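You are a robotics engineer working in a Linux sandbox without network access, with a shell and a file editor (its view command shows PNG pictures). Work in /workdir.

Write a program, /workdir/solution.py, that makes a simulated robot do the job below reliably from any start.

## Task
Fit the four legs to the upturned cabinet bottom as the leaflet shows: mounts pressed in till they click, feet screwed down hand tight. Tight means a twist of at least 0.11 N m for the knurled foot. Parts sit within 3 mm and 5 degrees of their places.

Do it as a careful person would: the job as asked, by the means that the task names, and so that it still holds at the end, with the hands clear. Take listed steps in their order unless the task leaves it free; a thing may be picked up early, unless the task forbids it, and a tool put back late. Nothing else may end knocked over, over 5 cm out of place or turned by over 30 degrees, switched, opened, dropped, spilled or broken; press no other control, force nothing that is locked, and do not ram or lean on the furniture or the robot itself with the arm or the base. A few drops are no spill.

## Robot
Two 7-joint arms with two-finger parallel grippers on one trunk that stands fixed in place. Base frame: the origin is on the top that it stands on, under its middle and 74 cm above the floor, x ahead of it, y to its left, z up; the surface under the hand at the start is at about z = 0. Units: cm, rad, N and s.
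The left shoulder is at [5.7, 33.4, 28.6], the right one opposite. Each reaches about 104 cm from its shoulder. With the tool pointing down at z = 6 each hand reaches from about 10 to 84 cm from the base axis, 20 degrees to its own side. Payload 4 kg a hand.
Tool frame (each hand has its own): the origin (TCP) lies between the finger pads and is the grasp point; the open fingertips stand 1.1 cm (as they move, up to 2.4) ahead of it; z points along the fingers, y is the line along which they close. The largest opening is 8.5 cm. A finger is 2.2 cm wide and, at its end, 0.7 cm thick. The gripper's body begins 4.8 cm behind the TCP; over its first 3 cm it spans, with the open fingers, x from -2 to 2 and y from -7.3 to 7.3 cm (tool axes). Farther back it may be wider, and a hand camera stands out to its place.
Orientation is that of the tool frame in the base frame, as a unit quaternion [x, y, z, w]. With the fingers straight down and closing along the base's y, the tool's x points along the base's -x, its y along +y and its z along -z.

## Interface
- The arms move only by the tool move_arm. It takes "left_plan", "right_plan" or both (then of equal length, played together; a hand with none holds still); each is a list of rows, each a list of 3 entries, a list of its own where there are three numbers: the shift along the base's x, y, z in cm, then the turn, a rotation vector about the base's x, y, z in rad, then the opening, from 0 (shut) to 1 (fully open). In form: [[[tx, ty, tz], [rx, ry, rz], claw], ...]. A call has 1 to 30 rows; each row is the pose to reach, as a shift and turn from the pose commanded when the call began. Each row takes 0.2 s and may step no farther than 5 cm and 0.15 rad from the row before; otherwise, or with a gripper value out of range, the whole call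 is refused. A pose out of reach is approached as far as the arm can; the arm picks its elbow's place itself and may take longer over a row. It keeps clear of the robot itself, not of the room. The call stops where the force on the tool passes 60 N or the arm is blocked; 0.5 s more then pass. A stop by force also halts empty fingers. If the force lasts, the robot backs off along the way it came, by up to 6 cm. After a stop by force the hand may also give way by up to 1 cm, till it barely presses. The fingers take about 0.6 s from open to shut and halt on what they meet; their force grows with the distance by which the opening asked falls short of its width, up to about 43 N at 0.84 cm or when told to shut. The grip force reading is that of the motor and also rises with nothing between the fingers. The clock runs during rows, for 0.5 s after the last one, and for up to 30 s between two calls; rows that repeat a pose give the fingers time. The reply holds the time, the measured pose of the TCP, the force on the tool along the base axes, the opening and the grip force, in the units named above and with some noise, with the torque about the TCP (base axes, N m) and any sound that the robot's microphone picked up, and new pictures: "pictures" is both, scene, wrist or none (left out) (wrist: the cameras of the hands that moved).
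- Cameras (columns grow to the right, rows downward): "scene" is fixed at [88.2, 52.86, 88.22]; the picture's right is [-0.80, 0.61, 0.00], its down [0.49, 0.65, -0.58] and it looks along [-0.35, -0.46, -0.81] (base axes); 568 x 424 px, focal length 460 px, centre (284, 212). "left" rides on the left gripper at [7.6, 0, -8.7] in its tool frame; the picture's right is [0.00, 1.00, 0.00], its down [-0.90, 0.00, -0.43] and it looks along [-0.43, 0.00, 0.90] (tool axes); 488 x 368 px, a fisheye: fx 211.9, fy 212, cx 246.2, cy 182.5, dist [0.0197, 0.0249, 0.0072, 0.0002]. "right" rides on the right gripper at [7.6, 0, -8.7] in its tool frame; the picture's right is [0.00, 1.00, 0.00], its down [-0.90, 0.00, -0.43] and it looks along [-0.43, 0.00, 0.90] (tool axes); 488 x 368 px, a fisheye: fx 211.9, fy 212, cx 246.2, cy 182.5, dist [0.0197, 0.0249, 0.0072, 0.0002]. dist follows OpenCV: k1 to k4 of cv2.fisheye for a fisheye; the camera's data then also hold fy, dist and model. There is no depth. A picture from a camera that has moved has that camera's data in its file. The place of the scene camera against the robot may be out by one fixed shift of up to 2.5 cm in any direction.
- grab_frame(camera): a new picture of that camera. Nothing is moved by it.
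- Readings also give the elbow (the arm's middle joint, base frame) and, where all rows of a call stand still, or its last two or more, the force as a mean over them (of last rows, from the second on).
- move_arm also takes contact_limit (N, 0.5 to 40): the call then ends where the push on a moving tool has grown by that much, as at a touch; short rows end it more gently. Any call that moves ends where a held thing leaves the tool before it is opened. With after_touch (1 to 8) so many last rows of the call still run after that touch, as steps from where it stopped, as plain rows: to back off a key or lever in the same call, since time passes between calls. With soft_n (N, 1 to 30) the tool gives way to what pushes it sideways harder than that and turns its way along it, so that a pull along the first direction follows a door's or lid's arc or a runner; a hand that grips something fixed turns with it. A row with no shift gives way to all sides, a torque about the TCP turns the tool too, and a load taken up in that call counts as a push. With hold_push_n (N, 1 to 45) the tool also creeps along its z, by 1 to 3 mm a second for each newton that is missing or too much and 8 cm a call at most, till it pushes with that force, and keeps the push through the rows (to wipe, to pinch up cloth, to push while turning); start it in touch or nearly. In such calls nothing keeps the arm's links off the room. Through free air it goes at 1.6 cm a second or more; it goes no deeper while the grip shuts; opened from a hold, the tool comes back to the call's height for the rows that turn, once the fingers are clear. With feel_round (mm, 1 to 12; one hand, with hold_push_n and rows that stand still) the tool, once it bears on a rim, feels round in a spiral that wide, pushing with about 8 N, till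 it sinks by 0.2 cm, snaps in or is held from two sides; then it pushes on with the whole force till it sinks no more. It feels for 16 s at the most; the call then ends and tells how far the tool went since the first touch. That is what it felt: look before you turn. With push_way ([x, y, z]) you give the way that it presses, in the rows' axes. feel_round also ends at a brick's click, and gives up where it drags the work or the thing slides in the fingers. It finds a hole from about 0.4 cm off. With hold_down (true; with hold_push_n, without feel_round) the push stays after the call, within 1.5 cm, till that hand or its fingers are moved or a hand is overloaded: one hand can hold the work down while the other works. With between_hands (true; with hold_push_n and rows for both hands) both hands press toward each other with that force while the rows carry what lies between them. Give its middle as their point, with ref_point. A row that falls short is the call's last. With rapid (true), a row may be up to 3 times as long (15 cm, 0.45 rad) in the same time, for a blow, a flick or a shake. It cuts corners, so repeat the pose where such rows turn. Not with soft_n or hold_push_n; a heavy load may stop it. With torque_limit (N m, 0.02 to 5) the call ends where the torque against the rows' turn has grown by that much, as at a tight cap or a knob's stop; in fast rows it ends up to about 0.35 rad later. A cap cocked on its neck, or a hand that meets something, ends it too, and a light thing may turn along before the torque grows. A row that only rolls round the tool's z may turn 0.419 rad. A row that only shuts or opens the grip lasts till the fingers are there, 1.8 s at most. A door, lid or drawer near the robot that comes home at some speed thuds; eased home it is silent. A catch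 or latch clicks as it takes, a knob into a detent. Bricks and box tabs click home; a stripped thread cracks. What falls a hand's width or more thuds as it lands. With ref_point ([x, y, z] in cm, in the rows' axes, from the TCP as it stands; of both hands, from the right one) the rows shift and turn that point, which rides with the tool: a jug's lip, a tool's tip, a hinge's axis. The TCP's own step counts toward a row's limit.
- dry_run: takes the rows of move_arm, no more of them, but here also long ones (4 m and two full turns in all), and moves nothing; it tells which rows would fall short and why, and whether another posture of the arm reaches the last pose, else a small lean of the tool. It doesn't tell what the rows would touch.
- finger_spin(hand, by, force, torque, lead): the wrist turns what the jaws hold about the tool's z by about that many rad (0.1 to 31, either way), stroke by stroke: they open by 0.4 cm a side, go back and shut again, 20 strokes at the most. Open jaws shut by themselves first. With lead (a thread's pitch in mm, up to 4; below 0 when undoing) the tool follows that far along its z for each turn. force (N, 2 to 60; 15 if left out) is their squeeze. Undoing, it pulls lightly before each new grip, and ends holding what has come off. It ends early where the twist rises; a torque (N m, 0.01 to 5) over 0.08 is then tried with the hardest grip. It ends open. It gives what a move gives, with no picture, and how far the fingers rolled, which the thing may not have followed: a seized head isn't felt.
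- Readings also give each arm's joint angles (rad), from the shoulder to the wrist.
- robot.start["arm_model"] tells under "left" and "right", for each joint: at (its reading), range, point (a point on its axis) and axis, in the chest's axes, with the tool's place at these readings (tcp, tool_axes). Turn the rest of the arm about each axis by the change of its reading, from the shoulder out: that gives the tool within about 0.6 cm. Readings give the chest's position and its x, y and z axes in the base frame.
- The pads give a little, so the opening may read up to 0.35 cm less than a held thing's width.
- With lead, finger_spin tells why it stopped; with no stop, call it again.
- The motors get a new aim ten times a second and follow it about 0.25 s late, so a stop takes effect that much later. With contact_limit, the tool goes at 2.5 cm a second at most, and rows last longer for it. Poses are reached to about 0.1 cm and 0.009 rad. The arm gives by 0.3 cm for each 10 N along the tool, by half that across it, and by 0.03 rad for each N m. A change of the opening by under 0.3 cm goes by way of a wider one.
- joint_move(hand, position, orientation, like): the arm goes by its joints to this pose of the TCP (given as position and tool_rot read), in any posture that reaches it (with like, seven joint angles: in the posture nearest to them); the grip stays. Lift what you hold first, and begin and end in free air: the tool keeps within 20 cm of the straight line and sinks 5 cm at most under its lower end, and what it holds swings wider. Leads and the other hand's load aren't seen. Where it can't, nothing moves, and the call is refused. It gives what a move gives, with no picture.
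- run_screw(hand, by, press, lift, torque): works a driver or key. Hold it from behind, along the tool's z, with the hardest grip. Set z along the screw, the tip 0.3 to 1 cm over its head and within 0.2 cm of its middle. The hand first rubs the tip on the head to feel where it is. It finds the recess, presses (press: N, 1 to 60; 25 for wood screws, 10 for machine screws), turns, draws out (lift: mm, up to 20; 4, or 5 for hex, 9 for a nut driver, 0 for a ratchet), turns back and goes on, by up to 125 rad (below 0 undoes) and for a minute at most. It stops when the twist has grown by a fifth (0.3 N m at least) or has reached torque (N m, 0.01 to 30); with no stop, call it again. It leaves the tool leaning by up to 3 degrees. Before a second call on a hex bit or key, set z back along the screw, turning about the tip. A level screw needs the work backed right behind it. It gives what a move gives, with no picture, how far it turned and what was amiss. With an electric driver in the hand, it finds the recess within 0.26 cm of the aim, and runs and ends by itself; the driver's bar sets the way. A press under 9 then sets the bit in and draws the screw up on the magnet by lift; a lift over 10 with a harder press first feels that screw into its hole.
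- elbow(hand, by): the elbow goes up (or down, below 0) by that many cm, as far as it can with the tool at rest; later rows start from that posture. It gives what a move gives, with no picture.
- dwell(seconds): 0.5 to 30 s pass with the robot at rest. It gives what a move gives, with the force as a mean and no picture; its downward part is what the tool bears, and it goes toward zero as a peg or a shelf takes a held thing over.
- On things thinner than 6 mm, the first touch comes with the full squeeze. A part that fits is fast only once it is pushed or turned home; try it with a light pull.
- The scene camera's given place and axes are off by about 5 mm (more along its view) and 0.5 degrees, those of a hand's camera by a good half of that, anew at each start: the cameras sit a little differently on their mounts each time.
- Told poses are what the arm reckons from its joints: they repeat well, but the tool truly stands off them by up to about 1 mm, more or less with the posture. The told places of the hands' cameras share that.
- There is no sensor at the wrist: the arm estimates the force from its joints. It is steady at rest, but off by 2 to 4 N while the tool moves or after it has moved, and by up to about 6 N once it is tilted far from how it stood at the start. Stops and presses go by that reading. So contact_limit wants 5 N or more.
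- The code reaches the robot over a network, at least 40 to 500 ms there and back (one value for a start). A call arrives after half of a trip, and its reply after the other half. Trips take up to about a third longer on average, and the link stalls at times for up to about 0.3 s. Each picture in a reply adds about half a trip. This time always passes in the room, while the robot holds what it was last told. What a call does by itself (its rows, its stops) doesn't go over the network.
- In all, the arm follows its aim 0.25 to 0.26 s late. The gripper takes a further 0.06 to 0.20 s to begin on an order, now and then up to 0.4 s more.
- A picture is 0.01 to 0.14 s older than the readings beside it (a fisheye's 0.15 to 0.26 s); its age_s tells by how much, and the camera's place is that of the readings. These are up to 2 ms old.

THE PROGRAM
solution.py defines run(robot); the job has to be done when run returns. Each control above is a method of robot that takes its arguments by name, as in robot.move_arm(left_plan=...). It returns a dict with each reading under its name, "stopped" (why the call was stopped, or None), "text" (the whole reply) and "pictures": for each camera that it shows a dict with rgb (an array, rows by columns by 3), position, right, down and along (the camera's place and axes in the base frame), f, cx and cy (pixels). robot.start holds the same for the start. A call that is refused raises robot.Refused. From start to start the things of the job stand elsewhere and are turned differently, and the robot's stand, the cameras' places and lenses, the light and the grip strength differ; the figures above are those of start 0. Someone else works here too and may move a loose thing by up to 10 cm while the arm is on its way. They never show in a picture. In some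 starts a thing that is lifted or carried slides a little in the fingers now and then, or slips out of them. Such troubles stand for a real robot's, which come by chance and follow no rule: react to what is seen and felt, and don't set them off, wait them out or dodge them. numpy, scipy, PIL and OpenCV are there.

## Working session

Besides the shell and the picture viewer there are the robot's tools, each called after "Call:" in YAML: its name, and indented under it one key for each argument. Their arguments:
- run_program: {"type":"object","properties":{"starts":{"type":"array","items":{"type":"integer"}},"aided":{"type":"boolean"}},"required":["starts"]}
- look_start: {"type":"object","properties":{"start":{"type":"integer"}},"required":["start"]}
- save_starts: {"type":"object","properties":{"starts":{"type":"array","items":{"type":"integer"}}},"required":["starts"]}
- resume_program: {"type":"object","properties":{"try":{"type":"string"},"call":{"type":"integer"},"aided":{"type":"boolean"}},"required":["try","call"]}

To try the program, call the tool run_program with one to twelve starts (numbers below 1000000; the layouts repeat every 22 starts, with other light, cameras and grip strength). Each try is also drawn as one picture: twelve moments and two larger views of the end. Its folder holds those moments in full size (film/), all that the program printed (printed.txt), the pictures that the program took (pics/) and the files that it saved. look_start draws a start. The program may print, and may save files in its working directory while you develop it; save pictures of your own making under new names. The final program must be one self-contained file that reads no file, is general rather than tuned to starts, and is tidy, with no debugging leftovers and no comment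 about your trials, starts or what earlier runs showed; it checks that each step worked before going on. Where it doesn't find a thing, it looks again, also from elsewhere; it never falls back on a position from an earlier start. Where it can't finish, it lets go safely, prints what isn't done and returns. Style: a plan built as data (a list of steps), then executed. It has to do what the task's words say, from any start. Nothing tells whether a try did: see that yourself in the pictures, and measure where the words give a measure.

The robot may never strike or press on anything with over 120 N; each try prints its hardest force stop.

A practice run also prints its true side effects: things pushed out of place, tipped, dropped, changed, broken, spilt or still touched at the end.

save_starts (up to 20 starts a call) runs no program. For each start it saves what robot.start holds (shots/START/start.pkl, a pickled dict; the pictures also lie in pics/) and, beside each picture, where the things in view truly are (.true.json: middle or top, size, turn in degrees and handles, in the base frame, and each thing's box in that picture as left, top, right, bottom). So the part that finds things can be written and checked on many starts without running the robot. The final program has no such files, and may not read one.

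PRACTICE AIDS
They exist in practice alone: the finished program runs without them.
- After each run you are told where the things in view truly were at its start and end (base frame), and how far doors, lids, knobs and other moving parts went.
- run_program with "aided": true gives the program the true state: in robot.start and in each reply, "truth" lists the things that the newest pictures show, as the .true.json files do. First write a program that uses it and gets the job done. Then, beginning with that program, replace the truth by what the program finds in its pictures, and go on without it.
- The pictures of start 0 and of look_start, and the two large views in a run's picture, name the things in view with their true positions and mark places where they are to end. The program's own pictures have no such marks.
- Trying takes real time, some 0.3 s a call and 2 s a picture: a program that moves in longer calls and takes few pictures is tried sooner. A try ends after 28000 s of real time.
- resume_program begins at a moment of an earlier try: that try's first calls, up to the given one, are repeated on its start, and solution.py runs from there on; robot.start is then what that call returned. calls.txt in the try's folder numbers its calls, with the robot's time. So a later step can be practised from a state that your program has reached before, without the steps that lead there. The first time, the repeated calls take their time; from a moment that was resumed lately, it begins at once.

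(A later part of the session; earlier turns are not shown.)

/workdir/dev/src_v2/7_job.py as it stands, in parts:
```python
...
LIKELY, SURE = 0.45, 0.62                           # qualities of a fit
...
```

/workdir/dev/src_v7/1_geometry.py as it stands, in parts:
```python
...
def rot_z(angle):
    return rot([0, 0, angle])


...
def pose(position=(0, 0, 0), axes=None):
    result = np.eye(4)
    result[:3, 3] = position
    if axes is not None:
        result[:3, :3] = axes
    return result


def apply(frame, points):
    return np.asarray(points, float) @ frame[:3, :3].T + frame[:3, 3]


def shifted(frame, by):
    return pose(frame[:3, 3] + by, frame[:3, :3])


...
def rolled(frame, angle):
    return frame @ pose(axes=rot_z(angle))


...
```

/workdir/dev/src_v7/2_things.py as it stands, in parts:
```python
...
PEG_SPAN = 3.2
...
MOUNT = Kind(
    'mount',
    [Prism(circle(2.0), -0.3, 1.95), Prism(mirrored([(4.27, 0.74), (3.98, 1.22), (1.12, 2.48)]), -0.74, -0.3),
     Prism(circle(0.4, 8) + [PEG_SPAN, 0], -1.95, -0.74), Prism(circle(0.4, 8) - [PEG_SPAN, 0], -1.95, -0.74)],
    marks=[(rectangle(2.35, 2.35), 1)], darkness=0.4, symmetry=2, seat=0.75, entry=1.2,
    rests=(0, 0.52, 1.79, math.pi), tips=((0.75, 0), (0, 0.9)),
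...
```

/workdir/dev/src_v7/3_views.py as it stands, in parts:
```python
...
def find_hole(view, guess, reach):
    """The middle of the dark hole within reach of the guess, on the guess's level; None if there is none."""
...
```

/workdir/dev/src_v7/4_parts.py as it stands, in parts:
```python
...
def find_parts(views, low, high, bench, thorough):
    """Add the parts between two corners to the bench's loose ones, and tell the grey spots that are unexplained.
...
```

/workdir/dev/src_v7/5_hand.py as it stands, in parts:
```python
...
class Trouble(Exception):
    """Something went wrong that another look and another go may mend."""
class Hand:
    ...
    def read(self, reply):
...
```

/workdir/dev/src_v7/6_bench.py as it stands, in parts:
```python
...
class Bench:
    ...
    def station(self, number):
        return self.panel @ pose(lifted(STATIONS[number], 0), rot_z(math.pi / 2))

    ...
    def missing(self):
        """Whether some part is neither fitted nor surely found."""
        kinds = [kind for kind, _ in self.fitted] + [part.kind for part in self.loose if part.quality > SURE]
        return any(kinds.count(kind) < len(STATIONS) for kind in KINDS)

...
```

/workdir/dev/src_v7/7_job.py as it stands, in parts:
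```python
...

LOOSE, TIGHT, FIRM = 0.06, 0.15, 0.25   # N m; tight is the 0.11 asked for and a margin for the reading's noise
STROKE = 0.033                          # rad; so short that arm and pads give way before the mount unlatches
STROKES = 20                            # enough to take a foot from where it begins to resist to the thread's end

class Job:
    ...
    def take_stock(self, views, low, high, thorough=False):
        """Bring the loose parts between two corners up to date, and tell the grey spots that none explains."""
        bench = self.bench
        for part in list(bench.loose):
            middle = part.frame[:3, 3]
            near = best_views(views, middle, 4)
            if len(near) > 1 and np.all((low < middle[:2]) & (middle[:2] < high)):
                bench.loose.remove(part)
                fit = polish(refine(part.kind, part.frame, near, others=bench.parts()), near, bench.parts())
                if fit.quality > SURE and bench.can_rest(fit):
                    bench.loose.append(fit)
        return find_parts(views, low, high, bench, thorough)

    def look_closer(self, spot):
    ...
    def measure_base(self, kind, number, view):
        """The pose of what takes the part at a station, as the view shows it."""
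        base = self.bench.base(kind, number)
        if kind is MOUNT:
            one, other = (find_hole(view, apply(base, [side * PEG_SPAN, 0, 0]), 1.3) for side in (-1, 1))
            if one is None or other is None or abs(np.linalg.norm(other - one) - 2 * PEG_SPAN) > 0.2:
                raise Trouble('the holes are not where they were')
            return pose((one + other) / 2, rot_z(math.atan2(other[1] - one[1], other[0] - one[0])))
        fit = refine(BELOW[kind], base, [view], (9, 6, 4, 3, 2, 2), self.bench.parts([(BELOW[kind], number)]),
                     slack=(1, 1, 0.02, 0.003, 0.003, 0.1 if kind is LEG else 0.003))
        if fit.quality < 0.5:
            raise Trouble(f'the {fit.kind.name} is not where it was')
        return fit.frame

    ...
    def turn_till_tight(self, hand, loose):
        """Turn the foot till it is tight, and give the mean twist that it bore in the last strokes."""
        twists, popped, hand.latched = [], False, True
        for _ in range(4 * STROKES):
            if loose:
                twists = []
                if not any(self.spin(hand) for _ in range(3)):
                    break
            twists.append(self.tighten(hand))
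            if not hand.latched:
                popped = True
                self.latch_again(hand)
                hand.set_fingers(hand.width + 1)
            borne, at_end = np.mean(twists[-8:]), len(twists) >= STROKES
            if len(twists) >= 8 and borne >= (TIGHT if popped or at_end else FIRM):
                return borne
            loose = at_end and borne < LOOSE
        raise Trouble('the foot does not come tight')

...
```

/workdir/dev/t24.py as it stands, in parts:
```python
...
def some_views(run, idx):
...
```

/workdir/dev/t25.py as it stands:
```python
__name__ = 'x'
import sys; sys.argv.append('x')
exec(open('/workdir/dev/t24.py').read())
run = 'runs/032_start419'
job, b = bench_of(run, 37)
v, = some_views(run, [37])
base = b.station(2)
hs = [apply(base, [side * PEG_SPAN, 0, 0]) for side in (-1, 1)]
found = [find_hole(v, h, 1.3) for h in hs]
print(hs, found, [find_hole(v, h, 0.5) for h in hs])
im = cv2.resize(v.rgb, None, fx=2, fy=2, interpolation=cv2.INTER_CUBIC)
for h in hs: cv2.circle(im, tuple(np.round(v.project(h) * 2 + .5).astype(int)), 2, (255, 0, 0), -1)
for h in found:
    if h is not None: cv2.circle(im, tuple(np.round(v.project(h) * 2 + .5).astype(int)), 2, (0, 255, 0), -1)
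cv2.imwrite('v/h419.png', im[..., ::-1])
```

View /workdir/v/h419.png

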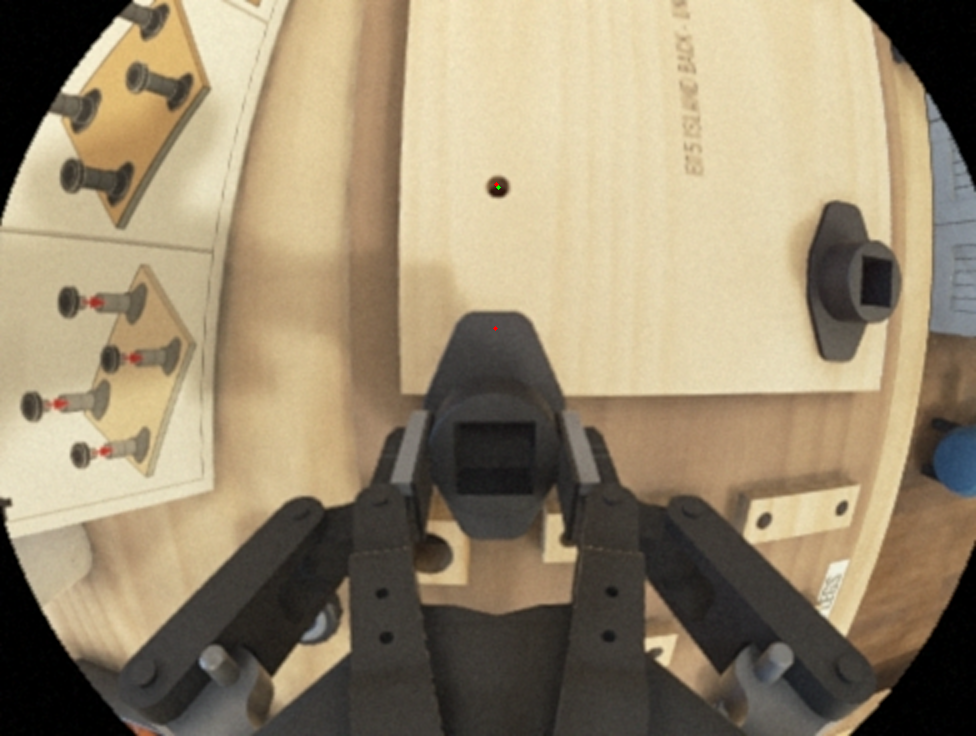

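```bash
cd /workdir && cat dev/t13.py; OMP_NUM_THREADS=1 python dev/t13.py 032 | cut -c1-260; grep -h "base q .*array" runs/03[02]_*/log.txt | sed 's/.*\]), //; s/)//' | sort -n | uniq -c
```

```text
import pickle, numpy as np, glob, sys, re
for d in sorted(sum([glob.glob('runs/%s_*'%a) for a in sys.argv[1:]],[])):
    try: V=pickle.load(open(d+'/views.pkl','rb'))
    except Exception: continue
    log=open(d+'/log.txt').read().split('\n')
    for i,l in enumerate(log):
        if 'SCREW_DOWN' in l:
            tw=[];rolled=0;views=[];c0=int(l.split()[1][1:])
            c1=None
            for m in log[i+1:]:
                if 'TWIST' in m: tw.append(float(m.split()[3]))
                r=re.search(r'rolled: ([\d.]+)',m)
                if r: rolled+=float(r.group(1))
                if 'INPLACE' in m:
                    views.append(int(m.split()[1][1:]))
                    if len(views)==2: break
                if 'TROUBLE' in m: break
            if len(views)<2: continue
            out=[]
            for c in views:
                v=[v for v in V if v['call']<=c][-1]
                T=v['truth']; p=v['tool'][:2,3]
                f=min([t for t in T if t['name']=='knurled foot'],key=lambda t:np.linalg.norm(np.array(t['centre'][:2])-p))
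                g=min([t for t in T if t['name']=='cabinet leg'],key=lambda t:np.linalg.norm(np.array(t['centre'][:2])-p))
                out.append((f['yaw'],g['yaw'],f['centre'][2]))
            (f0,g0,z0),(f1,g1,z1)=out
            w=lambda a:(a+180)%360-180
            print(d[5:],'foot turned %6.1f leg %5.1f rel %6.1f  z %.2f %.2f rolled %.2f (%.0f)'%(w(f0-f1),w(g0-g1),w(f0-f1-(g0-g1)),z0,z1,rolled,w(np.degrees(rolled))),tw)
032_start410 foot turned   -4.0 leg   2.0 rel   -6.0  z 12.70 11.10 rolled 24.56 (-33) [0.01, 0.17, 0.01, 0.13, 0.17, 0.05, 0.18, 0.18, 0.07, 0.15, 0.01, 0.2, 0.18, 0.12, 0.24, 0.19, 0.12, 0.13, 0.2, 0.19]
032_start410 foot turned    4.0 leg   3.0 rel    1.0  z 12.70 11.10 rolled 24.36 (-44) [0.01, -0.03, 0.05, 0.13, 0.03, 0.15, 0.16, 0.12, 0.07, 0.35, 0.19, 0.09, 0.08, 0.16, 0.05, 0.09, 0.0, 0.03, 0.01, 0.05, 0.0, 0.17, 0.23, 0.28, 0.25, 0.16, 0.23, 0.22, 0.21,
032_start410 foot turned    2.0 leg   3.0 rel   -1.0  z 12.70 11.10 rolled 24.63 (-29) [-0.02, 0.02, 0.17, 0.15, 0.16, 0.22, 0.18, 0.25, 0.21, 0.09, 0.16, 0.13, 0.2, 0.1, 0.15, 0.27, 0.14, 0.12, 0.12, 0.17]
032_start410 foot turned    1.0 leg   1.0 rel    0.0  z 12.70 11.10 rolled 24.82 (-18) [0.05, 0.14, 0.17, 0.08, 0.16, 0.12, 0.16, 0.19, 0.2, 0.18, 0.09, 0.23, 0.03, 0.1, 0.23, 0.14, 0.19, 0.28, 0.15, 0.14]
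032_start411 foot turned   -4.0 leg   2.0 rel   -6.0  z 12.70 11.10 rolled 24.82 (-18) [0.08, 0.03, 0.15, 0.11, 0.1, 0.03, -0.12, 0.13, 0.1, 0.1, 0.13, 0.19, 0.1, 0.05, 0.2, 0.17, 0.11, 0.22, 0.14, 0.0, 0.03, 0.03, 0.12, 0.01, 0.14, 0.14, 0.16, 0.16, 0.19, 0.3
032_start411 foot turned    1.0 leg   2.0 rel   -1.0  z 12.70 11.10 rolled 24.30 (-48) [0.01, 0.04, 0.18, 0.31, 0.2, 0.19, 0.17, 0.11, 0.18, 0.1, 0.2, 0.21, 0.14, 0.18, 0.22, 0.23, 0.08, 0.15, 0.22, 0.17]
032_start411 foot turned    2.0 leg   2.0 rel    0.0  z 12.70 11.10 rolled 24.45 (-39) [0.05, -0.03, 0.23, 0.24, 0.03, 0.23, 0.27, 0.26, 0.27, 0.26, 0.15, 0.19, 0.24, 0.28, 0.25, 0.18, 0.02, 0.19, 0.13, 0.14]
032_start411 foot turned    2.0 leg   3.0 rel   -1.0  z 12.70 11.10 rolled 24.82 (-18) [-0.04, 0.14, 0.18, 0.17, 0.16, 0.02, 0.13, 0.16, 0.09, 0.32, 0.13, 0.16, 0.13, 0.16, 0.2, 0.1, 0.1, 0.09, 0.22, 0.26]
032_start412 foot turned    0.0 leg   1.0 rel   -1.0  z 12.70 11.10 rolled 24.82 (-18) [0.0, 0.14, 0.07, 0.29, 0.11, 0.17, 0.12, 0.25, 0.06, 0.23, 0.14, 0.19, 0.23, 0.14, 0.22, 0.13, 0.11, 0.16, 0.25, 0.16]
032_start412 foot turned    2.0 leg   2.0 rel    0.0  z 12.70 11.10 rolled 24.30 (-48) [0.03, 0.1, 0.18, 0.14, 0.15, 0.14, 0.19, 0.16, 0.15, 0.23, 0.21, 0.15, 0.23, 0.18, 0.1, 0.2, 0.14, 0.22, 0.13, 0.22]
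032_start412 foot turned   -1.0 leg   2.0 rel   -3.0  z 12.70 11.10 rolled 24.45 (-39) [0.02, 0.14, 0.12, 0.13, 0.17, 0.2, 0.06, 0.13, 0.14, 0.2, 0.12, 0.15, 0.25, 0.15, 0.15, 0.27, 0.19, 0.22, 0.09, 0.15]
032_start412 foot turned   -1.0 leg   2.0 rel   -3.0  z 12.70 11.10 rolled 24.82 (-18) [-0.01, 0.13, 0.17, 0.16, 0.17, 0.18, 0.15, 0.16, 0.16, 0.14, 0.16, 0.14, 0.21, 0.2, 0.22, 0.2, 0.19, 0.14, 0.18, 0.22]
032_start413 foot turned    2.0 leg   3.0 rel   -1.0  z 12.70 11.10 rolled 24.56 (-33) [-0.06, 0.24, 0.19, 0.2, 0.32, 0.11, 0.09, 0.23, 0.25, 0.07, 0.26, 0.22, 0.07, 0.24, 0.26, 0.12, 0.23, 0.16, 0.12, 0.18]
032_start413 foot turned    1.0 leg   3.0 rel   -2.0  z 12.70 11.10 rolled 24.30 (-48) [-0.01, 0.04, 0.17, 0.13, 0.12, 0.21, 0.12, 0.24, 0.2, 0.2, 0.16, 0.17, 0.13, 0.13, 0.19, 0.24, 0.23, 0.22, 0.23, 0.23]
032_start413 foot turned   -1.0 leg   3.0 rel   -4.0  z 12.70 11.10 rolled 24.63 (-29) [-0.01, 0.2, 0.25, 0.13, 0.1, 0.15, 0.26, 0.15, 0.2, 0.1, 0.11, 0.14, 0.11, 0.14, 0.23, 0.28, 0.2, 0.25, 0.17, 0.23]
032_start413 foot turned   -5.0 leg   2.0 rel   -7.0  z 12.70 11.10 rolled 24.82 (-18) [-0.03, 0.02, 0.07, 0.19, 0.17, 0.17, 0.15, 0.06, 0.16, -0.05, 0.04, 0.19, 0.22, 0.13, 0.09, 0.16, 0.19, 0.25, 0.13, 0.1]
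032_start414 foot turned    2.0 leg   3.0 rel   -1.0  z 12.70 11.10 rolled 24.54 (-34) [0.02, 0.05, 0.08, 0.01, 0.28, 0.16, 0.21, 0.21, 0.08, 0.14, 0.17, 0.21, 0.22, 0.2, 0.2, 0.07, 0.19, 0.16, 0.18, 0.26]
032_start414 foot turned   -1.0 leg   3.0 rel   -4.0  z 12.70 11.10 rolled 24.30 (-48) [-0.09, 0.12, 0.08, 0.23, 0.28, 0.08, 0.08, 0.12, 0.13, 0.24, 0.26, 0.18, 0.24, 0.06, 0.16, 0.21, 0.22, 0.24, 0.07, 0.18]
032_start414 foot turned    1.0 leg   3.0 rel   -2.0  z 12.70 11.10 rolled 24.63 (-29) [-0.03, 0.06, 0.15, 0.09, 0.2, 0.21, 0.11, 0.18, 0.24, 0.11, 0.15, 0.22, 0.12, 0.23, 0.19, 0.21, 0.17, 0.25, 0.14, 0.14]
032_start414 foot turned    3.0 leg   3.0 rel    0.0  z 12.70 11.10 rolled 24.82 (-18) [0.02, 0.09, 0.16, 0.18, 0.17, 0.12, 0.16, 0.14, 0.26, 0.19, 0.18, 0.19, 0.22, 0.15, 0.2, 0.27, 0.18, 0.2, 0.27, 0.18]
032_start415 foot turned   -1.0 leg   2.0 rel   -3.0  z 12.70 11.10 rolled 24.82 (-18) [-0.02, 0.16, 0.11, 0.16, 0.21, 0.11, 0.23, 0.22, 0.14, 0.2, 0.11, 0.27, 0.16, 0.11, 0.16, 0.2, 0.18, 0.05, 0.13, 0.07, 0.25, 0.17]
032_start415 foot turned    2.0 leg   3.0 rel   -1.0  z 12.70 11.10 rolled 24.80 (-19) [-0.01, 0.19, 0.16, 0.14, 0.17, 0.21, 0.15, 0.22, 0.17, 0.17, 0.16, 0.19, 0.18, 0.27, 0.19, 0.12, 0.2, 0.18, 0.24, 0.18]
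032_start415 foot turned    3.0 leg   2.0 rel    1.0  z 12.70 11.10 rolled 24.89 (-14) [-0.03, 0.21, 0.11, 0.13, 0.16, 0.24, 0.21, 0.15, 0.2, 0.15, 0.22, 0.13, 0.2, 0.29, 0.18, 0.18, 0.23, 0.26, 0.23, 0.22]
032_start415 foot turned   -3.0 leg   3.0 rel   -6.0  z 12.70 11.10 rolled 24.82 (-18) [0.01, 0.17, 0.15, 0.15, 0.22, 0.16, 0.12, 0.09, 0.21, 0.17, 0.16, 0.09, 0.19, 0.23, 0.17, 0.17, 0.16, 0.12, 0.19, 0.17]
032_start416 foot turned    0.0 leg   2.0 rel   -2.0  z 12.70 11.10 rolled 24.82 (-18) [0.02, 0.09, 0.0, 0.18, 0.16, 0.21, 0.16, 0.2, 0.22, 0.2, 0.11, 0.24, 0.15, 0.28, 0.13, 0.12, 0.09, 0.14, 0.21, 0.3]
032_start416 foot turned    2.0 leg   3.0 rel   -1.0  z 12.70 11.10 rolled 24.30 (-48) [-0.07, 0.26, 0.11, 0.26, 0.11, 0.2, 0.15, 0.08, 0.14, 0.08, 0.13, 0.23, 0.18, 0.13, 0.21, 0.23, 0.19, 0.31, 0.04, 0.21]
032_start416 foot turned   -2.0 leg   3.0 rel   -5.0  z 12.70 11.10 rolled 24.91 (-13) [0.07, 0.04, 0.1, 0.1, 0.18, 0.19, 0.09, 0.22, 0.21, 0.13, 0.2, 0.22, 0.16, 0.25, 0.18, 0.07, 0.18, 0.19, 0.13, 0.26]
032_start416 foot turned    3.0 leg   2.0 rel    1.0  z 12.70 11.10 rolled 24.82 (-18) [-0.01, 0.1, 0.18, 0.18, 0.25, 0.26, 0.02, 0.3, 0.31, 0.15, 0.17, 0.27, 0.1, 0.2, 0.08, 0.25, 0.16, 0.23, 0.02, 0.14, 0.15]
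032_start417 foot turned   -4.0 leg   2.0 rel   -6.0  z 12.70 11.10 rolled 24.54 (-34) [0.02, 0.11, 0.15, 0.21, 0.31, 0.13, 0.24, 0.19, 0.02, 0.16, 0.08, 0.09, 0.16, 0.09, 0.08, 0.1, 0.22, 0.15, 0.13, 0.13, 0.08, 0.16, 0.07, 0.09, 0.18, 0.07, 0.05, 0.13, 0.12,
032_start417 foot turned   -4.0 leg   2.0 rel   -6.0  z 12.70 11.10 rolled 24.30 (-48) [0.03, 0.02, 0.21, 0.11, 0.24, 0.01, 0.2, 0.11, 0.18, 0.12, 0.08, 0.13, 0.14, 0.23, 0.21, 0.08, 0.09, 0.07, 0.27, 0.27]
032_start417 foot turned    3.0 leg   2.0 rel    1.0  z 12.70 11.10 rolled 24.63 (-29) [0.04, 0.26, 0.19, 0.08, 0.16, 0.2, 0.21, 0.18, 0.28, 0.14, 0.2, 0.25, 0.17, 0.17, 0.17, 0.14, 0.13, 0.15, 0.23, 0.19]
032_start417 foot turned    2.0 leg   3.0 rel   -1.0  z 12.70 11.10 rolled 24.82 (-18) [0.06, 0.07, 0.11, 0.15, 0.02, 0.19, 0.28, 0.24, 0.18, 0.18, 0.2, 0.28, 0.1, 0.24, 0.27, 0.13, 0.15, 0.11, 0.29, 0.15]
032_start418 foot turned    3.0 leg   3.0 rel    0.0  z 12.70 11.10 rolled 24.82 (-18) [0.03, 0.15, 0.18, 0.21, 0.26, 0.12, 0.19, 0.38, 0.3, 0.15, 0.15, 0.2, 0.13, 0.19, 0.22, 0.17, 0.05, 0.1, 0.23, 0.24]
032_start418 foot turned    3.0 leg   3.0 rel    0.0  z 12.70 11.10 rolled 24.80 (-19) [-0.04, 0.12, 0.15, 0.07, 0.17, 0.21, 0.19, 0.18, 0.18, 0.17, 0.19, 0.17, 0.12, 0.2, 0.16, 0.22, 0.14, 0.2, 0.29, 0.28]
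032_start418 foot turned   -1.0 leg   3.0 rel   -4.0  z 12.70 11.10 rolled 24.43 (-40) [0.03, 0.04, 0.03, 0.2, 0.09, 0.23, 0.11, 0.26, 0.12, 0.1, 0.2, 0.29, 0.1, 0.23, 0.13, 0.17, 0.23, 0.25, 0.15, 0.25]
032_start418 foot turned    1.0 leg   2.0 rel   -1.0  z 12.70 11.10 rolled 24.82 (-18) [-0.03, 0.22, 0.14, 0.14, 0.2, 0.13, 0.19, 0.25, 0.16, 0.2, 0.17, 0.12, 0.18, 0.16, 0.18, 0.18, 0.2, 0.09, 0.23, 0.18]
032_start419 foot turned    0.0 leg   2.0 rel   -2.0  z 12.70 11.10 rolled 24.82 (-18) [0.0, 0.25, 0.2, 0.23, 0.24, 0.22, 0.21, 0.2, 0.14, 0.15, 0.16, 0.2, 0.22, 0.24, 0.16, 0.24, 0.2, 0.15, 0.24, 0.02]
032_start419 foot turned    2.0 leg   3.0 rel   -1.0  z 12.70 11.10 rolled 24.80 (-19) [0.02, 0.21, 0.2, 0.14, 0.16, 0.17, 0.16, 0.16, 0.1, 0.23, 0.2, 0.27, 0.2, 0.19, 0.23, 0.18, 0.24, 0.24, 0.21, 0.24]
032_start419 foot turned    4.0 leg   3.0 rel    1.0  z 12.70 11.10 rolled 24.89 (-14) [0.02, -0.02, 0.19, 0.22, 0.15, 0.23, 0.22, 0.15, 0.22, 0.22, 0.16, 0.19, 0.18, 0.17, 0.13, 0.19, 0.22, 0.24, 0.31, 0.22]
032_start419 foot turned   -3.0 leg   2.0 rel   -5.0  z 12.70 11.10 rolled 24.82 (-18) [0.01, 0.15, 0.23, 0.21, 0.12, 0.24, 0.14, 0.12, 0.23, 0.14, 0.13, 0.15, 0.13, 0.2, 0.09, 0.16, 0.17, 0.15, 0.12, 0.15, 0.18]
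032_start420 foot turned   -4.0 leg   2.0 rel   -6.0  z 12.70 11.10 rolled 24.82 (-18) [0.04, 0.1, 0.06, 0.2, 0.15, 0.13, 0.22, 0.18, 0.14, 0.15, 0.16, 0.14, 0.12, 0.2, 0.16, 0.05, 0.13, 0.09, 0.07, 0.29, 0.22]
032_start420 foot turned    2.0 leg   3.0 rel   -1.0  z 12.70 11.10 rolled 24.80 (-19) [0.0, 0.05, 0.12, 0.17, 0.1, 0.19, 0.19, 0.2, 0.14, 0.17, 0.23, 0.23, 0.12, 0.25, 0.18, 0.1, 0.19, 0.1, 0.26, 0.22]
032_start420 foot turned    4.0 leg   3.0 rel    1.0  z 12.70 11.10 rolled 24.91 (-13) [0.03, 0.02, 0.16, 0.22, 0.18, 0.09, 0.16, 0.13, 0.22, 0.11, 0.23, 0.14, 0.22, 0.24, 0.24, 0.23, 0.25, 0.31, 0.18, 0.24]
032_start420 foot turned   -1.0 leg   3.0 rel   -4.0  z 12.70 11.10 rolled 24.84 (-17) [0.07, 0.13, 0.17, 0.14, 0.18, 0.13, 0.13, 0.15, 0.12, 0.15, 0.17, 0.19, 0.17, 0.16, 0.2, 0.19, 0.17, 0.12, 0.14, 0.17]
032_start430 foot turned   -4.0 leg   2.0 rel   -6.0  z 12.70 11.10 rolled 24.82 (-18) [0.03, 0.09, 0.16, 0.16, 0.2, 0.11, 0.0, 0.11, 0.22, 0.16, 0.18, 0.14, 0.2, 0.26, 0.22, 0.22, 0.11, 0.13, 0.25, 0.18]
032_start430 foot turned    2.0 leg   3.0 rel   -1.0  z 12.70 11.10 rolled 24.80 (-19) [-0.06, 0.02, 0.13, 0.0, 0.21, 0.16, 0.15, 0.1, 0.22, 0.22, 0.09, 0.18, 0.24, 0.1, 0.26, 0.15, 0.22, 0.27, 0.24, 0.22]
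032_start430 foot turned   -8.0 leg   2.0 rel  -10.0  z 12.70 11.20 rolled 24.63 (-29) [-0.07, 0.09, 0.1, 0.1, 0.1, 0.07, 0.13, 0.1, 0.21, 0.08, 0.13, 0.08, 0.1, 0.14, -0.05, 0.17, 0.07, 0.21, 0.22, 0.09, 0.01, 0.15, 0.2, 0.22, 0.16]
032_start430 foot turned   -2.0 leg   2.0 rel   -4.0  z 12.70 11.10 rolled 24.64 (-28) [-0.06, 0.13, 0.03, 0.24, 0.37, 0.1, 0.29, 0.3, 0.23, 0.3, 0.21]
      1 89.7
      6 89.8
     40 89.9
     40 90.0
      5 90.1
```

```bash
cd /workdir && python - <<'EOF'
import re
p='src/7_job.py'; s=open(p).read()
def rep(a,b):
    global s
    assert s.count(a)==1,a
    s=s.replace(a,b)
rep("""            one, other = (find_hole(view, apply(base, [side * PEG_SPAN, 0, 0]), 1.3) for side in (-1, 1))
            if one is None or other is None or abs(np.linalg.norm(other - one) - 2 * PEG_SPAN) > 0.2:
                raise Trouble('the holes are not where they were')
            return pose((one + other) / 2, rot_z(math.atan2(other[1] - one[1], other[0] - one[0])))
""","""            guesses = apply(base, [[-PEG_SPAN, 0, 0], [PEG_SPAN, 0, 0]])
            holes = [find_hole(view, guess, 1.3) for guess in guesses]      # the held mount may hide one of them
            shifts = [hole - guess for hole, guess in zip(holes, guesses) if hole is not None]
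            if not shifts or abs((shifts[-1] - shifts[0]) @ base[:3, 0]) > 0.2:
                raise Trouble('the holes are not where they were')
            return rolled(shifted(base, np.mean(shifts, 0)), (shifts[-1] - shifts[0]) @ base[:3, 1] / (2 * PEG_SPAN))
""")
rep("""        return find_parts(views, low, high, bench, thorough)
""","""        spots = find_parts(views, low, high, bench, thorough)
        if not bench.missing():
            bench.loose = [part for part in bench.loose if part.quality > SURE]
        return spots
""")
rep("LOOSE, TIGHT, FIRM = 0.06, 0.15, 0.25   # N m","LOOSE, TIGHT, FIRM = 0.06, 0.15, 0.20   # N m")
rep("STROKES = 20  ","STROKES = 32  ")
rep("np.mean(twists[-8:])","np.mean(twists[-10:])")
rep("len(twists) >= 8 and","len(twists) >= 10 and")
open(p,'w').write(s)
EOF
cat src/1_geometry.py | sed -n 1,110p; cp -r src dev/src_v8; ./mk.sh
cat >> dev/t25.py <<'EOF'
print(job.measure_base(MOUNT, 2, v), base)
v, = some_views(run, [33]); 
for k in range(4):
    try: print(k, job.measure_base(MOUNT, k, v), b.station(k))
    except Trouble as t: print(k, t)
EOF
OMP_NUM_THREADS=1 python dev/t25.py; grep " base " runs/032_start419/log.txt | head -4
```

```text
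import contextlib
import functools
import itertools
import math
import re
from dataclasses import dataclass, replace

import cv2
import numpy as np
from scipy import ndimage
from scipy.linalg import block_diag
from scipy.optimize import least_squares
from scipy.spatial.transform import Rotation

# ---------------------------------------------------------------- geometry (cm, rad; poses are 4 x 4)

UP = np.array([0.0, 0.0, 1.0])
DOWN = np.diag([-1.0, 1.0, -1.0])


def rot(vector):
    return Rotation.from_rotvec(vector).as_matrix()


def rot_z(angle):
    return rot([0, 0, angle])


def rotvec(matrix):
    return Rotation.from_matrix(matrix).as_rotvec()


def pose(position=(0, 0, 0), axes=None):
    result = np.eye(4)
    result[:3, 3] = position
    if axes is not None:
        result[:3, :3] = axes
    return result


def apply(frame, points):
    return np.asarray(points, float) @ frame[:3, :3].T + frame[:3, 3]


def shifted(frame, by):
    return pose(frame[:3, 3] + by, frame[:3, :3])


def nudged(frame, step):
    """The frame shifted by step[:3] and turned by step[3:], both in its own axes."""
    return frame @ pose(step[:3], rot(step[3:6]))


def backed(tool, by):
    return tool @ pose(-by * UP)


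def rolled(frame, angle):
    return frame @ pose(axes=rot_z(angle))


def unit(vectors):
    return vectors / (np.linalg.norm(vectors, axis=-1, keepdims=True) + 1e-12)


def angle_between(a, b):
    return math.acos(np.clip(unit(a) @ unit(b), -1, 1))


def heading(frame):
    return math.atan2(frame[1, 0], frame[0, 0])


def tilt(frame):
    return angle_between(frame[:3, 2], UP)


def distance(a, b):
    return float(np.linalg.norm(a[:3, 3] - b[:3, 3]))


def level_distance(a, b):
    return float(np.linalg.norm(a[:2, 3] - b[:2, 3]))


def turn_between(a, b):
    return float(np.linalg.norm(rotvec(a[:3, :3] @ b[:3, :3].T)))


def matched(frame, like):
    """The frame turned about its own z so that its x lies as near as it can to that of the other."""
    x = like[:3, 0] @ frame[:3, :3]
    return rolled(frame, math.atan2(x[1], x[0]))


def wrap(angle, period=2 * math.pi):
    return (angle + period / 2) % period - period / 2


def circle(radius, corners=32):
    angles = np.arange(corners) * 2 * math.pi / corners
    return radius * np.stack([np.cos(angles), np.sin(angles)], 1)


def rectangle(length, width, x=0.0, y=0.0):
    return np.array([[1, 1], [-1, 1], [-1, -1], [1, -1]]) * [length / 2, width / 2] + [x, y]


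def lifted(flat, z):
    flat = np.asarray(flat, float)
1638 solution.py
[array([ 43.76, -16.37,   2.63]), array([43.76, -9.97,  2.63])] [None, array([ 43.82, -10.1 ,   2.63])] [None, array([ 43.82, -10.1 ,   2.63])]
[[  0.    -1.     0.    43.82]
 [  1.     0.     0.   -13.3 ]
 [  0.     0.     1.     2.63]
 [  0.     0.     0.     1.  ]] [[  0.    -1.     0.    43.76]
 [  1.     0.     0.   -13.17]
 [  0.     0.     1.     2.63]
 [  0.     0.     0.     1.  ]]
0 the holes are not where they were
1 [[ 0.   -1.    0.   62.25]
 [ 1.    0.    0.    9.23]
 [ 0.    0.    1.    2.63]
 [ 0.    0.    0.    1.  ]] [[ 0.   -1.    0.   62.16]
 [ 1.    0.    0.    9.23]
 [ 0.    0.    1.    2.63]
 [ 0.    0.    0.    1.  ]]
2 the holes are not where they were
3 the holes are not where they were
 207.8 #105   v31 base q 0.91 (array([ 62.2 , -13.28,   2.63]), 89.9)
 248.8 #126   v34 base q 0.92 (array([62.23,  9.15,  2.63]), 89.9)
 454.5 #225   v58 base q 0.88 (array([ 43.82, -13.25,   2.63]), 90.0)
 493.3 #245   v61 base q 0.91 (array([43.82,  9.15,  2.63]), 89.9)
```

Call:
run_program:
  starts: [419,430,414,431,432,433]
  aided: true

```text
start 419: the program ran to its end; ended at 1782 s after 665 calls; force stops 0; side effects: none; picture: runs/033_start419/film.png
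truly, at the start (base frame, cm): cabinet leg middle [44.4, 38.6, 5.2], turned 121.0 degrees; cabinet leg middle [55.6, 40.4, 5.2], turned -74.0 degrees; cabinet leg middle [32.8, 24.8, 4.3], turned 70.0 degrees; cabinet leg middle [72.8, 4.8, 4.3], turned 17.0 degrees; leg mount middle [70.1, -26.0, 2.4], turned 113.0 degrees; leg mount middle [63.5, -42.4, 2.9], turned -115.0 degrees; leg mount middle [50.9, -27.0, 3.1], turned 180.0 degrees; leg mount middle [48.7, -42.4, 2.9], turned 105.0 degrees; knurled foot middle [32.4, -31.8, 2.0], turned 172.0 degrees; knurled foot middle [38.6, -43.6, 2.9], turned 68.0 degrees; knurled foot middle [58.8, 21.4, 2.9], turned -95.0 degrees; knurled foot middle [66.6, 39.7, 2.9], turned 88.0 degrees; cabinet bottom panel middle [53.0, -2.0, 1.8], turned 90.0 degrees; leg job board middle [53.5, -2.0, 1.9], turned 90.0 degrees; leg leaflet middle [20.6, -3.8, 13.3], turned 80.0 degrees; crew t-shirt middle [41.9, -61.7, 4.6], its own corners (two of the hem, then the upper outer ends) [[28.6, -62.1, 0.6], [42.7, -60.2, 0.5], [32.4, -71.9, 0.8], [33.9, -56.2, 0.5]], the middle of its top edge [55.2, -64.9, 1.3], 14% lying open
truly, at the end (base frame, cm): cabinet leg middle [43.7, 9.3, 7.5], turned 87.0 degrees; cabinet leg middle [62.1, 9.2, 7.5], turned -93.0 degrees; cabinet leg middle [43.6, -13.1, 7.5], turned -3.0 degrees; cabinet leg middle [62.0, -13.2, 7.5], turned -93.0 degrees; leg mount middle [62.0, -13.2, 3.5], turned 90.0 degrees; leg mount middle [43.7, 9.3, 3.5], turned -91.0 degrees; leg mount middle [62.1, 9.2, 3.5], turned 89.0 degrees; leg mount middle [43.6, -13.1, 3.5], turned 90.0 degrees; knurled foot middle [43.6, -13.1, 11.1], turned -163.0 degrees; knurled foot middle [43.7, 9.3, 11.1], turned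 86.0 degrees; knurled foot middle [62.0, -13.2, 11.1], turned -129.0 degrees; knurled foot middle [62.1, 9.2, 11.1], turned 56.0 degrees; crew t-shirt middle [41.9, -61.7, 4.6], its own corners (two of the hem, then the upper outer ends) [[28.6, -62.1, 0.6], [42.7, -60.2, 0.5], [32.4, -71.9, 0.8], [33.9, -56.2, 0.5]], the middle of its top edge [55.2, -64.9, 1.3], 14% lying open; washing tray middle [28.0, -63.5, 2.5], turned 90.0 degrees; crew t-shirt middle [14.1, -65.3, 4.6], its own corners (two of the hem, then the upper outer ends) [[27.3, -65.0, 0.6], [13.3, -66.8, 0.5], [23.6, -55.1, 0.8], [22.1, -70.9, 0.5]], the middle of its top edge [0.8, -62.1, 1.3], 14% lying open
Foot 1 is down and bore a twist of 0.20 N m.
Foot 2 is down and bore a twist of 0.20 N m.
Foot 3 is down and bore a twist of 0.21 N m.
Foot 4 is down and bore a twist of 0.21 N m.
All four legs are fitted.

start 430: the program ran to its end; ended at 1909 s after 720 calls; force stops 0; side effects: none; picture: runs/033_start430/film.png
truly, at the start (base frame, cm): cabinet leg middle [63.2, 31.8, 5.2], turned -51.0 degrees; cabinet leg middle [43.1, 35.7, 5.2], turned -20.0 degrees; cabinet leg middle [37.6, 30.6, 5.2], turned 103.0 degrees; cabinet leg middle [69.3, 16.4, 5.2], turned 99.0 degrees; leg mount middle [31.5, -37.6, 2.0], turned 96.0 degrees; leg mount middle [70.2, -44.4, 2.4], turned 53.0 degrees; leg mount middle [73.5, -33.2, 2.4], turned 84.0 degrees; leg mount middle [54.4, -32.0, 3.1], turned 106.0 degrees; knurled foot middle [45.7, -39.1, 2.9], turned -162.0 degrees; knurled foot middle [60.3, -45.7, 2.9], turned 16.0 degrees; knurled foot middle [35.0, 22.1, 2.0], turned 8.0 degrees; knurled foot middle [53.3, 31.2, 2.9], turned 90.0 degrees; cabinet bottom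 panel middle [53.0, -7.0, 1.8], turned 90.0 degrees; leg job board middle [53.5, -7.0, 1.9], turned 90.0 degrees; leg leaflet middle [22.2, -6.2, 13.3], turned 92.0 degrees
truly, at the end (base frame, cm): cabinet leg middle [62.2, 4.2, 7.5], turned -93.0 degrees; cabinet leg middle [43.8, 4.2, 7.5], turned -93.0 degrees; cabinet leg middle [43.8, -18.2, 7.5], turned -2.0 degrees; cabinet leg middle [62.2, -18.2, 7.5], turned 178.0 degrees; leg mount middle [43.8, -18.2, 3.5], turned 90.0 degrees; leg mount middle [43.8, 4.2, 3.5], turned 90.0 degrees; leg mount middle [62.2, 4.2, 3.5], turned -90.0 degrees; leg mount middle [62.2, -18.2, 3.5], turned 90.0 degrees; knurled foot middle [62.2, -18.2, 11.1], turned -148.0 degrees; knurled foot middle [43.8, -18.2, 11.1], turned 38.0 degrees; knurled foot middle [43.8, 4.2, 11.1], turned -28.0 degrees; knurled foot middle [62.2, 4.2, 11.1], turned 72.0 degrees; crew t-shirt middle [41.9, -66.7, 4.6], its own corners (two of the hem, then the upper outer ends) [[28.6, -67.1, 0.6], [42.7, -65.2, 0.5], [32.4, -76.9, 0.8], [33.9, -61.2, 0.5]], the middle of its top edge [55.2, -69.9, 1.3], 14% lying open; washing tray middle [28.0, -68.5, 2.5], turned 90.0 degrees; crew t-shirt middle [14.1, -70.3, 4.6], its own corners (two of the hem, then the upper outer ends) [[27.3, -70.0, 0.6], [13.3, -71.8, 0.5], [23.6, -60.1, 0.8], [22.1, -75.9, 0.5]], the middle of its top edge [0.8, -67.1, 1.3], 14% lying open
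Foot 1 is down and bore a twist of 0.20 N m.
Foot 2 is down and bore a twist of 0.20 N m.
Foot 3 is down and bore a twist of 0.21 N m.
Foot 4 is down and bore a twist of 0.18 N m.
All four legs are fitted.

start 414: the program ran to its end; ended at 1869 s after 732 calls; force stops 0; side effects: none; picture: runs/033_start414/film.png
truly, at the start (base frame, cm): cabinet leg middle [67.6, 9.4, 4.3], turned 67.0 degrees; cabinet leg middle [53.8, 41.0, 5.2], turned 56.0 degrees; cabinet leg middle [23.2, 23.0, 1.6], turned 92.0 degrees; cabinet leg middle [46.2, 41.1, 5.2], turned 127.0 degrees; leg mount middle [57.7, -27.0, 3.1], turned -180.0 degrees; leg mount middle [59.2, -32.8, 2.8], turned 0.0 degrees; leg mount middle [45.9, -27.0, 3.1], turned -180.0 degrees; leg mount middle [59.9, -46.2, 2.4], turned -117.0 degrees; knurled foot middle [29.0, -34.2, 2.0], turned 15.0 degrees; knurled foot middle [38.1, -42.9, 2.9], turned -10.0 degrees; knurled foot middle [45.6, 24.3, 2.9], turned -177.0 degrees; knurled foot middle [38.4, 41.0, 2.9], turned 75.0 degrees; cabinet bottom panel middle [48.0, -2.0, 1.8], turned 90.0 degrees; leg job board middle [48.5, -2.0, 1.9], turned 90.0 degrees; leg leaflet middle [18.3, -3.5, 13.3], turned 94.0 degrees
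truly, at the end (base frame, cm): cabinet leg middle [57.2, -13.2, 7.5], turned -93.0 degrees; cabinet leg middle [57.2, 9.2, 7.5], turned -2.0 degrees; cabinet leg middle [38.8, -13.2, 7.5], turned -92.0 degrees; cabinet leg middle [38.8, 9.2, 7.5], turned 87.0 degrees; leg mount middle [57.2, -13.2, 3.5], turned 90.0 degrees; leg mount middle [38.8, -13.2, 3.5], turned -90.0 degrees; leg mount middle [57.2, 9.2, 3.5], turned 90.0 degrees; leg mount middle [38.8, 9.2, 3.5], turned -90.0 degrees; knurled foot middle [57.2, -13.2, 11.1], turned 46.0 degrees; knurled foot middle [38.8, -13.2, 11.1], turned 78.0 degrees; knurled foot middle [57.2, 9.2, 11.1], turned 163.0 degrees; knurled foot middle [38.8, 9.2, 11.1], turned 24.0 degrees; crew t-shirt middle [36.9, -61.7, 4.6], its own corners (two of the hem, then the upper outer ends) [[23.6, -62.1, 0.6], [37.7, -60.2, 0.5], [27.4, -71.9, 0.8], [28.9, -56.2, 0.5]], the middle of its top edge [50.2, -64.9, 1.3], 14% lying open; washing tray middle [23.0, -63.5, 2.5], turned 90.0 degrees
Foot 1 is down and bore a twist of 0.20 N m.
Foot 2 is down and bore a twist of 0.20 N m.
Foot 3 is down and bore a twist of 0.20 N m.
Foot 4 is down and bore a twist of 0.21 N m.
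All four legs are fitted.

start 431: the program ran to its end; ended at 1831 s after 763 calls; force stops 0; side effects: none; picture: runs/033_start431/film.png
truly, at the start (base frame, cm): cabinet leg middle [44.4, 39.3, 5.2], turned 59.0 degrees; cabinet leg middle [72.3, 4.6, 4.3], turned 105.0 degrees; cabinet leg middle [69.3, 28.2, 5.2], turned 52.0 degrees; cabinet leg middle [62.9, 39.7, 5.2], turned -118.0 degrees; leg mount middle [62.7, -27.0, 3.1], turned 180.0 degrees; leg mount middle [70.3, -39.2, 2.4], turned 23.0 degrees; leg mount middle [50.9, -27.0, 3.1], turned 180.0 degrees; leg mount middle [54.6, -34.8, 3.0], turned -24.0 degrees; knurled foot middle [43.3, -43.3, 2.9], turned -60.0 degrees; knurled foot middle [30.7, -37.2, 2.0], turned -66.0 degrees; knurled foot middle [50.4, 21.4, 2.9], turned 92.0 degrees; knurled foot middle [34.6, 33.3, 1.9], turned -132.0 degrees; cabinet bottom panel middle [53.0, -2.0, 1.8], turned 90.0 degrees; leg job board middle [53.5, -2.0, 1.9], turned 90.0 degrees; leg leaflet middle [21.3, -4.2, 13.3], turned 89.0 degrees
truly, at the end (base frame, cm): cabinet leg middle [43.8, -13.2, 7.5], turned -2.0 degrees; cabinet leg middle [62.2, -13.2, 7.5], turned -2.0 degrees; cabinet leg middle [62.2, 9.2, 7.5], turned -3.0 degrees; cabinet leg middle [43.8, 9.2, 7.5], turned 178.0 degrees; leg mount middle [62.2, -13.2, 3.5], turned 90.0 degrees; leg mount middle [43.8, 9.2, 3.5], turned 90.0 degrees; leg mount middle [62.2, 9.2, 3.5], turned 90.0 degrees; leg mount middle [43.8, -13.2, 3.5], turned -90.0 degrees; knurled foot middle [62.2, -13.2, 11.1], turned 32.0 degrees; knurled foot middle [43.8, -13.2, 11.1], turned -6.0 degrees; knurled foot middle [62.2, 9.2, 11.1], turned 74.0 degrees;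 knurled foot middle [43.8, 9.2, 11.1], turned 10.0 degrees; crew t-shirt middle [41.9, -61.7, 4.6], its own corners (two of the hem, then the upper outer ends) [[28.6, -62.1, 0.6], [42.7, -60.2, 0.5], [32.4, -71.9, 0.8], [33.9, -56.2, 0.5]], the middle of its top edge [55.2, -64.9, 1.3], 14% lying open; washing tray middle [28.0, -63.5, 2.5], turned 90.0 degrees; crew t-shirt middle [14.1, -65.3, 4.6], its own corners (two of the hem, then the upper outer ends) [[27.3, -65.0, 0.6], [13.3, -66.8, 0.5], [23.6, -55.1, 0.8], [22.1, -70.9, 0.5]], the middle of its top edge [0.8, -62.1, 1.3], 14% lying open
Foot 1 is down and bore a twist of 0.15 N m.
Foot 2 is down and bore a twist of 0.21 N m.
Foot 3 is down and bore a twist of 0.21 N m.
Foot 4 is down and bore a twist of 0.20 N m.
All four legs are fitted.

start 432: the program ran to its end; ended at 1257 s after 591 calls; force stops 0; side effects: none; picture: runs/033_start432/film.png
truly, at the start (base frame, cm): cabinet leg middle [65.5, 23.6, 5.2], turned 110.0 degrees; cabinet leg middle [67.6, 35.4, 4.3], turned -77.0 degrees; cabinet leg middle [52.0, 26.2, 5.2], turned 7.0 degrees; cabinet leg middle [42.3, 40.4, 5.2], turned 25.0 degrees; leg mount middle [65.2, -27.7, 2.9], turned 87.0 degrees; leg mount middle [68.9, -38.1, 2.4], turned 92.0 degrees; leg mount middle [45.9, -27.0, 3.1], turned 180.0 degrees; leg mount middle [55.6, -42.2, 2.9], turned -60.0 degrees; knurled foot middle [35.5, -27.0, 3.1], turned 90.0 degrees; knurled foot middle [26.1, -27.7, 2.0], turned 94.0 degrees; knurled foot middle [45.1, 22.0, 2.9], turned 166.0 degrees; knurled foot middle [32.7, 24.5, 2.9], turned 148.0 degrees; cabinet bottom panel middle [48.0, -2.0, 1.8], turned 90.0 degrees; leg job board middle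 [48.5, -2.0, 1.9], turned 90.0 degrees; leg leaflet middle [20.2, -2.0, 13.3], turned 90.0 degrees
truly, at the end (base frame, cm): cabinet leg middle [57.2, -13.2, 7.5], turned 87.0 degrees; cabinet leg middle [38.8, 9.2, 7.5], turned -90.0 degrees; cabinet leg middle [57.2, 9.2, 7.5], turned -2.0 degrees; cabinet leg middle [38.8, -13.2, 7.5], turned 0.0 degrees; leg mount middle [57.2, -13.2, 3.5], turned 90.0 degrees; leg mount middle [38.8, 9.2, 3.5], turned -90.0 degrees; leg mount middle [57.2, 9.2, 3.5], turned 90.0 degrees; leg mount middle [38.8, -13.2, 3.5], turned -90.0 degrees; knurled foot middle [57.2, -13.2, 11.1], turned 113.0 degrees; knurled foot middle [26.1, -27.7, 2.0], turned 94.0 degrees; knurled foot middle [57.2, 9.2, 11.1], turned 150.0 degrees; knurled foot middle [32.7, 24.5, 2.9], turned 148.0 degrees; cabinet bottom panel middle [48.0, -2.0, 1.8], turned 90.0 degrees; leg job board middle [48.5, -2.0, 1.9], turned 90.0 degrees; crew t-shirt middle [36.9, -61.7, 4.6], its own corners (two of the hem, then the upper outer ends) [[23.6, -62.1, 0.6], [37.7, -60.2, 0.5], [27.4, -71.9, 0.8], [28.9, -56.2, 0.5]], the middle of its top edge [50.2, -64.9, 1.3], 14% lying open; leg leaflet middle [20.2, -2.0, 13.3], turned 90.0 degrees
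Foot 1 is down and bore a twist of 0.20 N m.
screw on foot 2: the left arm fell short
screw on foot 2: the left hand has no clear way
screw on foot 2: the left hand has no clear way
screw on foot 2: the left hand has no clear way
screw on foot 2: the left hand has no clear way
screw on foot 2: the left hand has no clear way
screw on foot 2: the left hand has no clear way
let go: the left hand has no clear way
Not done: screw on foot 2; screw on foot 3; screw on foot 4; take the hands away

start 433: the program ran to its end; ended at 1705 s after 690 calls; force stops 0; side effects: none; picture: runs/033_start433/film.png
truly, at the start (base frame, cm): cabinet leg middle [38.5, 35.9, 5.2], turned 157.0 degrees; cabinet leg middle [48.4, 45.7, 5.2], turned 178.0 degrees; cabinet leg middle [72.6, 16.7, 4.3], turned -155.0 degrees; cabinet leg middle [58.2, 32.7, 5.2], turned -31.0 degrees; leg mount middle [62.7, -22.0, 3.1], turned -180.0 degrees; leg mount middle [67.9, -39.7, 2.4], turned 53.0 degrees; leg mount middle [50.9, -22.0, 3.1], turned -180.0 degrees; leg mount middle [47.7, -32.5, 3.1], turned 93.0 degrees; knurled foot middle [31.6, -31.6, 2.0], turned -32.0 degrees; knurled foot middle [34.2, -23.0, 2.0], turned 88.0 degrees; knurled foot middle [68.6, 30.9, 2.9], turned -132.0 degrees; knurled foot middle [55.3, 44.4, 2.9], turned -49.0 degrees; leg leaflet middle [22.4, 4.8, 13.3], turned 96.0 degrees; cabinet bottom panel middle [53.0, 3.0, 1.8], turned 90.0 degrees; leg job board middle [53.5, 3.0, 1.9], turned 90.0 degrees
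truly, at the end (base frame, cm): cabinet leg middle [43.8, -8.2, 7.5], turned 88.0 degrees; cabinet leg middle [43.8, 14.2, 7.5], turned 178.0 degrees; cabinet leg middle [62.2, -8.2, 7.5], turned 178.0 degrees; cabinet leg middle [62.2, 14.2, 7.5], turned -92.0 degrees; leg mount middle [62.2, -8.2, 3.5], turned 90.0 degrees; leg mount middle [43.8, 14.2, 3.5], turned 90.0 degrees; leg mount middle [62.2, 14.2, 3.5], turned 90.0 degrees; leg mount middle [43.8, -8.2, 3.5], turned 90.0 degrees; knurled foot middle [43.8, -8.2, 11.1], turned 33.0 degrees; knurled foot middle [62.2, -8.2, 11.1], turned 81.0 degrees; knurled foot middle [62.2, 14.2, 11.1], turned 180.0 degrees; knurled foot middle [43.8, 14.2, 11.1], turned -59.0 degrees; crew t-shirt middle [41.9, -56.7, 4.6], its own corners (two of the hem, then the upper outer ends) [[28.6, -57.1, 0.6], [42.7, -55.2, 0.5], [32.4, -66.9, 0.8], [33.9, -51.2, 0.5]], the middle of its top edge [55.2, -59.9, 1.3], 14% lying open; washing tray middle [28.0, -58.5, 2.5], turned 90.0 degrees; crew t-shirt middle [14.1, -60.3, 4.6], its own corners (two of the hem, then the upper outer ends) [[27.4, -59.9, 0.6], [13.3, -61.8, 0.5], [23.6, -50.1, 0.8], [22.1, -65.8, 0.5]], the middle of its top edge [0.8, -57.1, 1.3], 14% lying open
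screw on foot 1: the foot slipped out of the right hand
Foot 1 is down and bore a twist of 0.21 N m.
Foot 2 is down and bore a twist of 0.20 N m.
Foot 3 is down and bore a twist of 0.21 N m.
Foot 4 is down and bore a twist of 0.20 N m.
All four legs are fitted.
```

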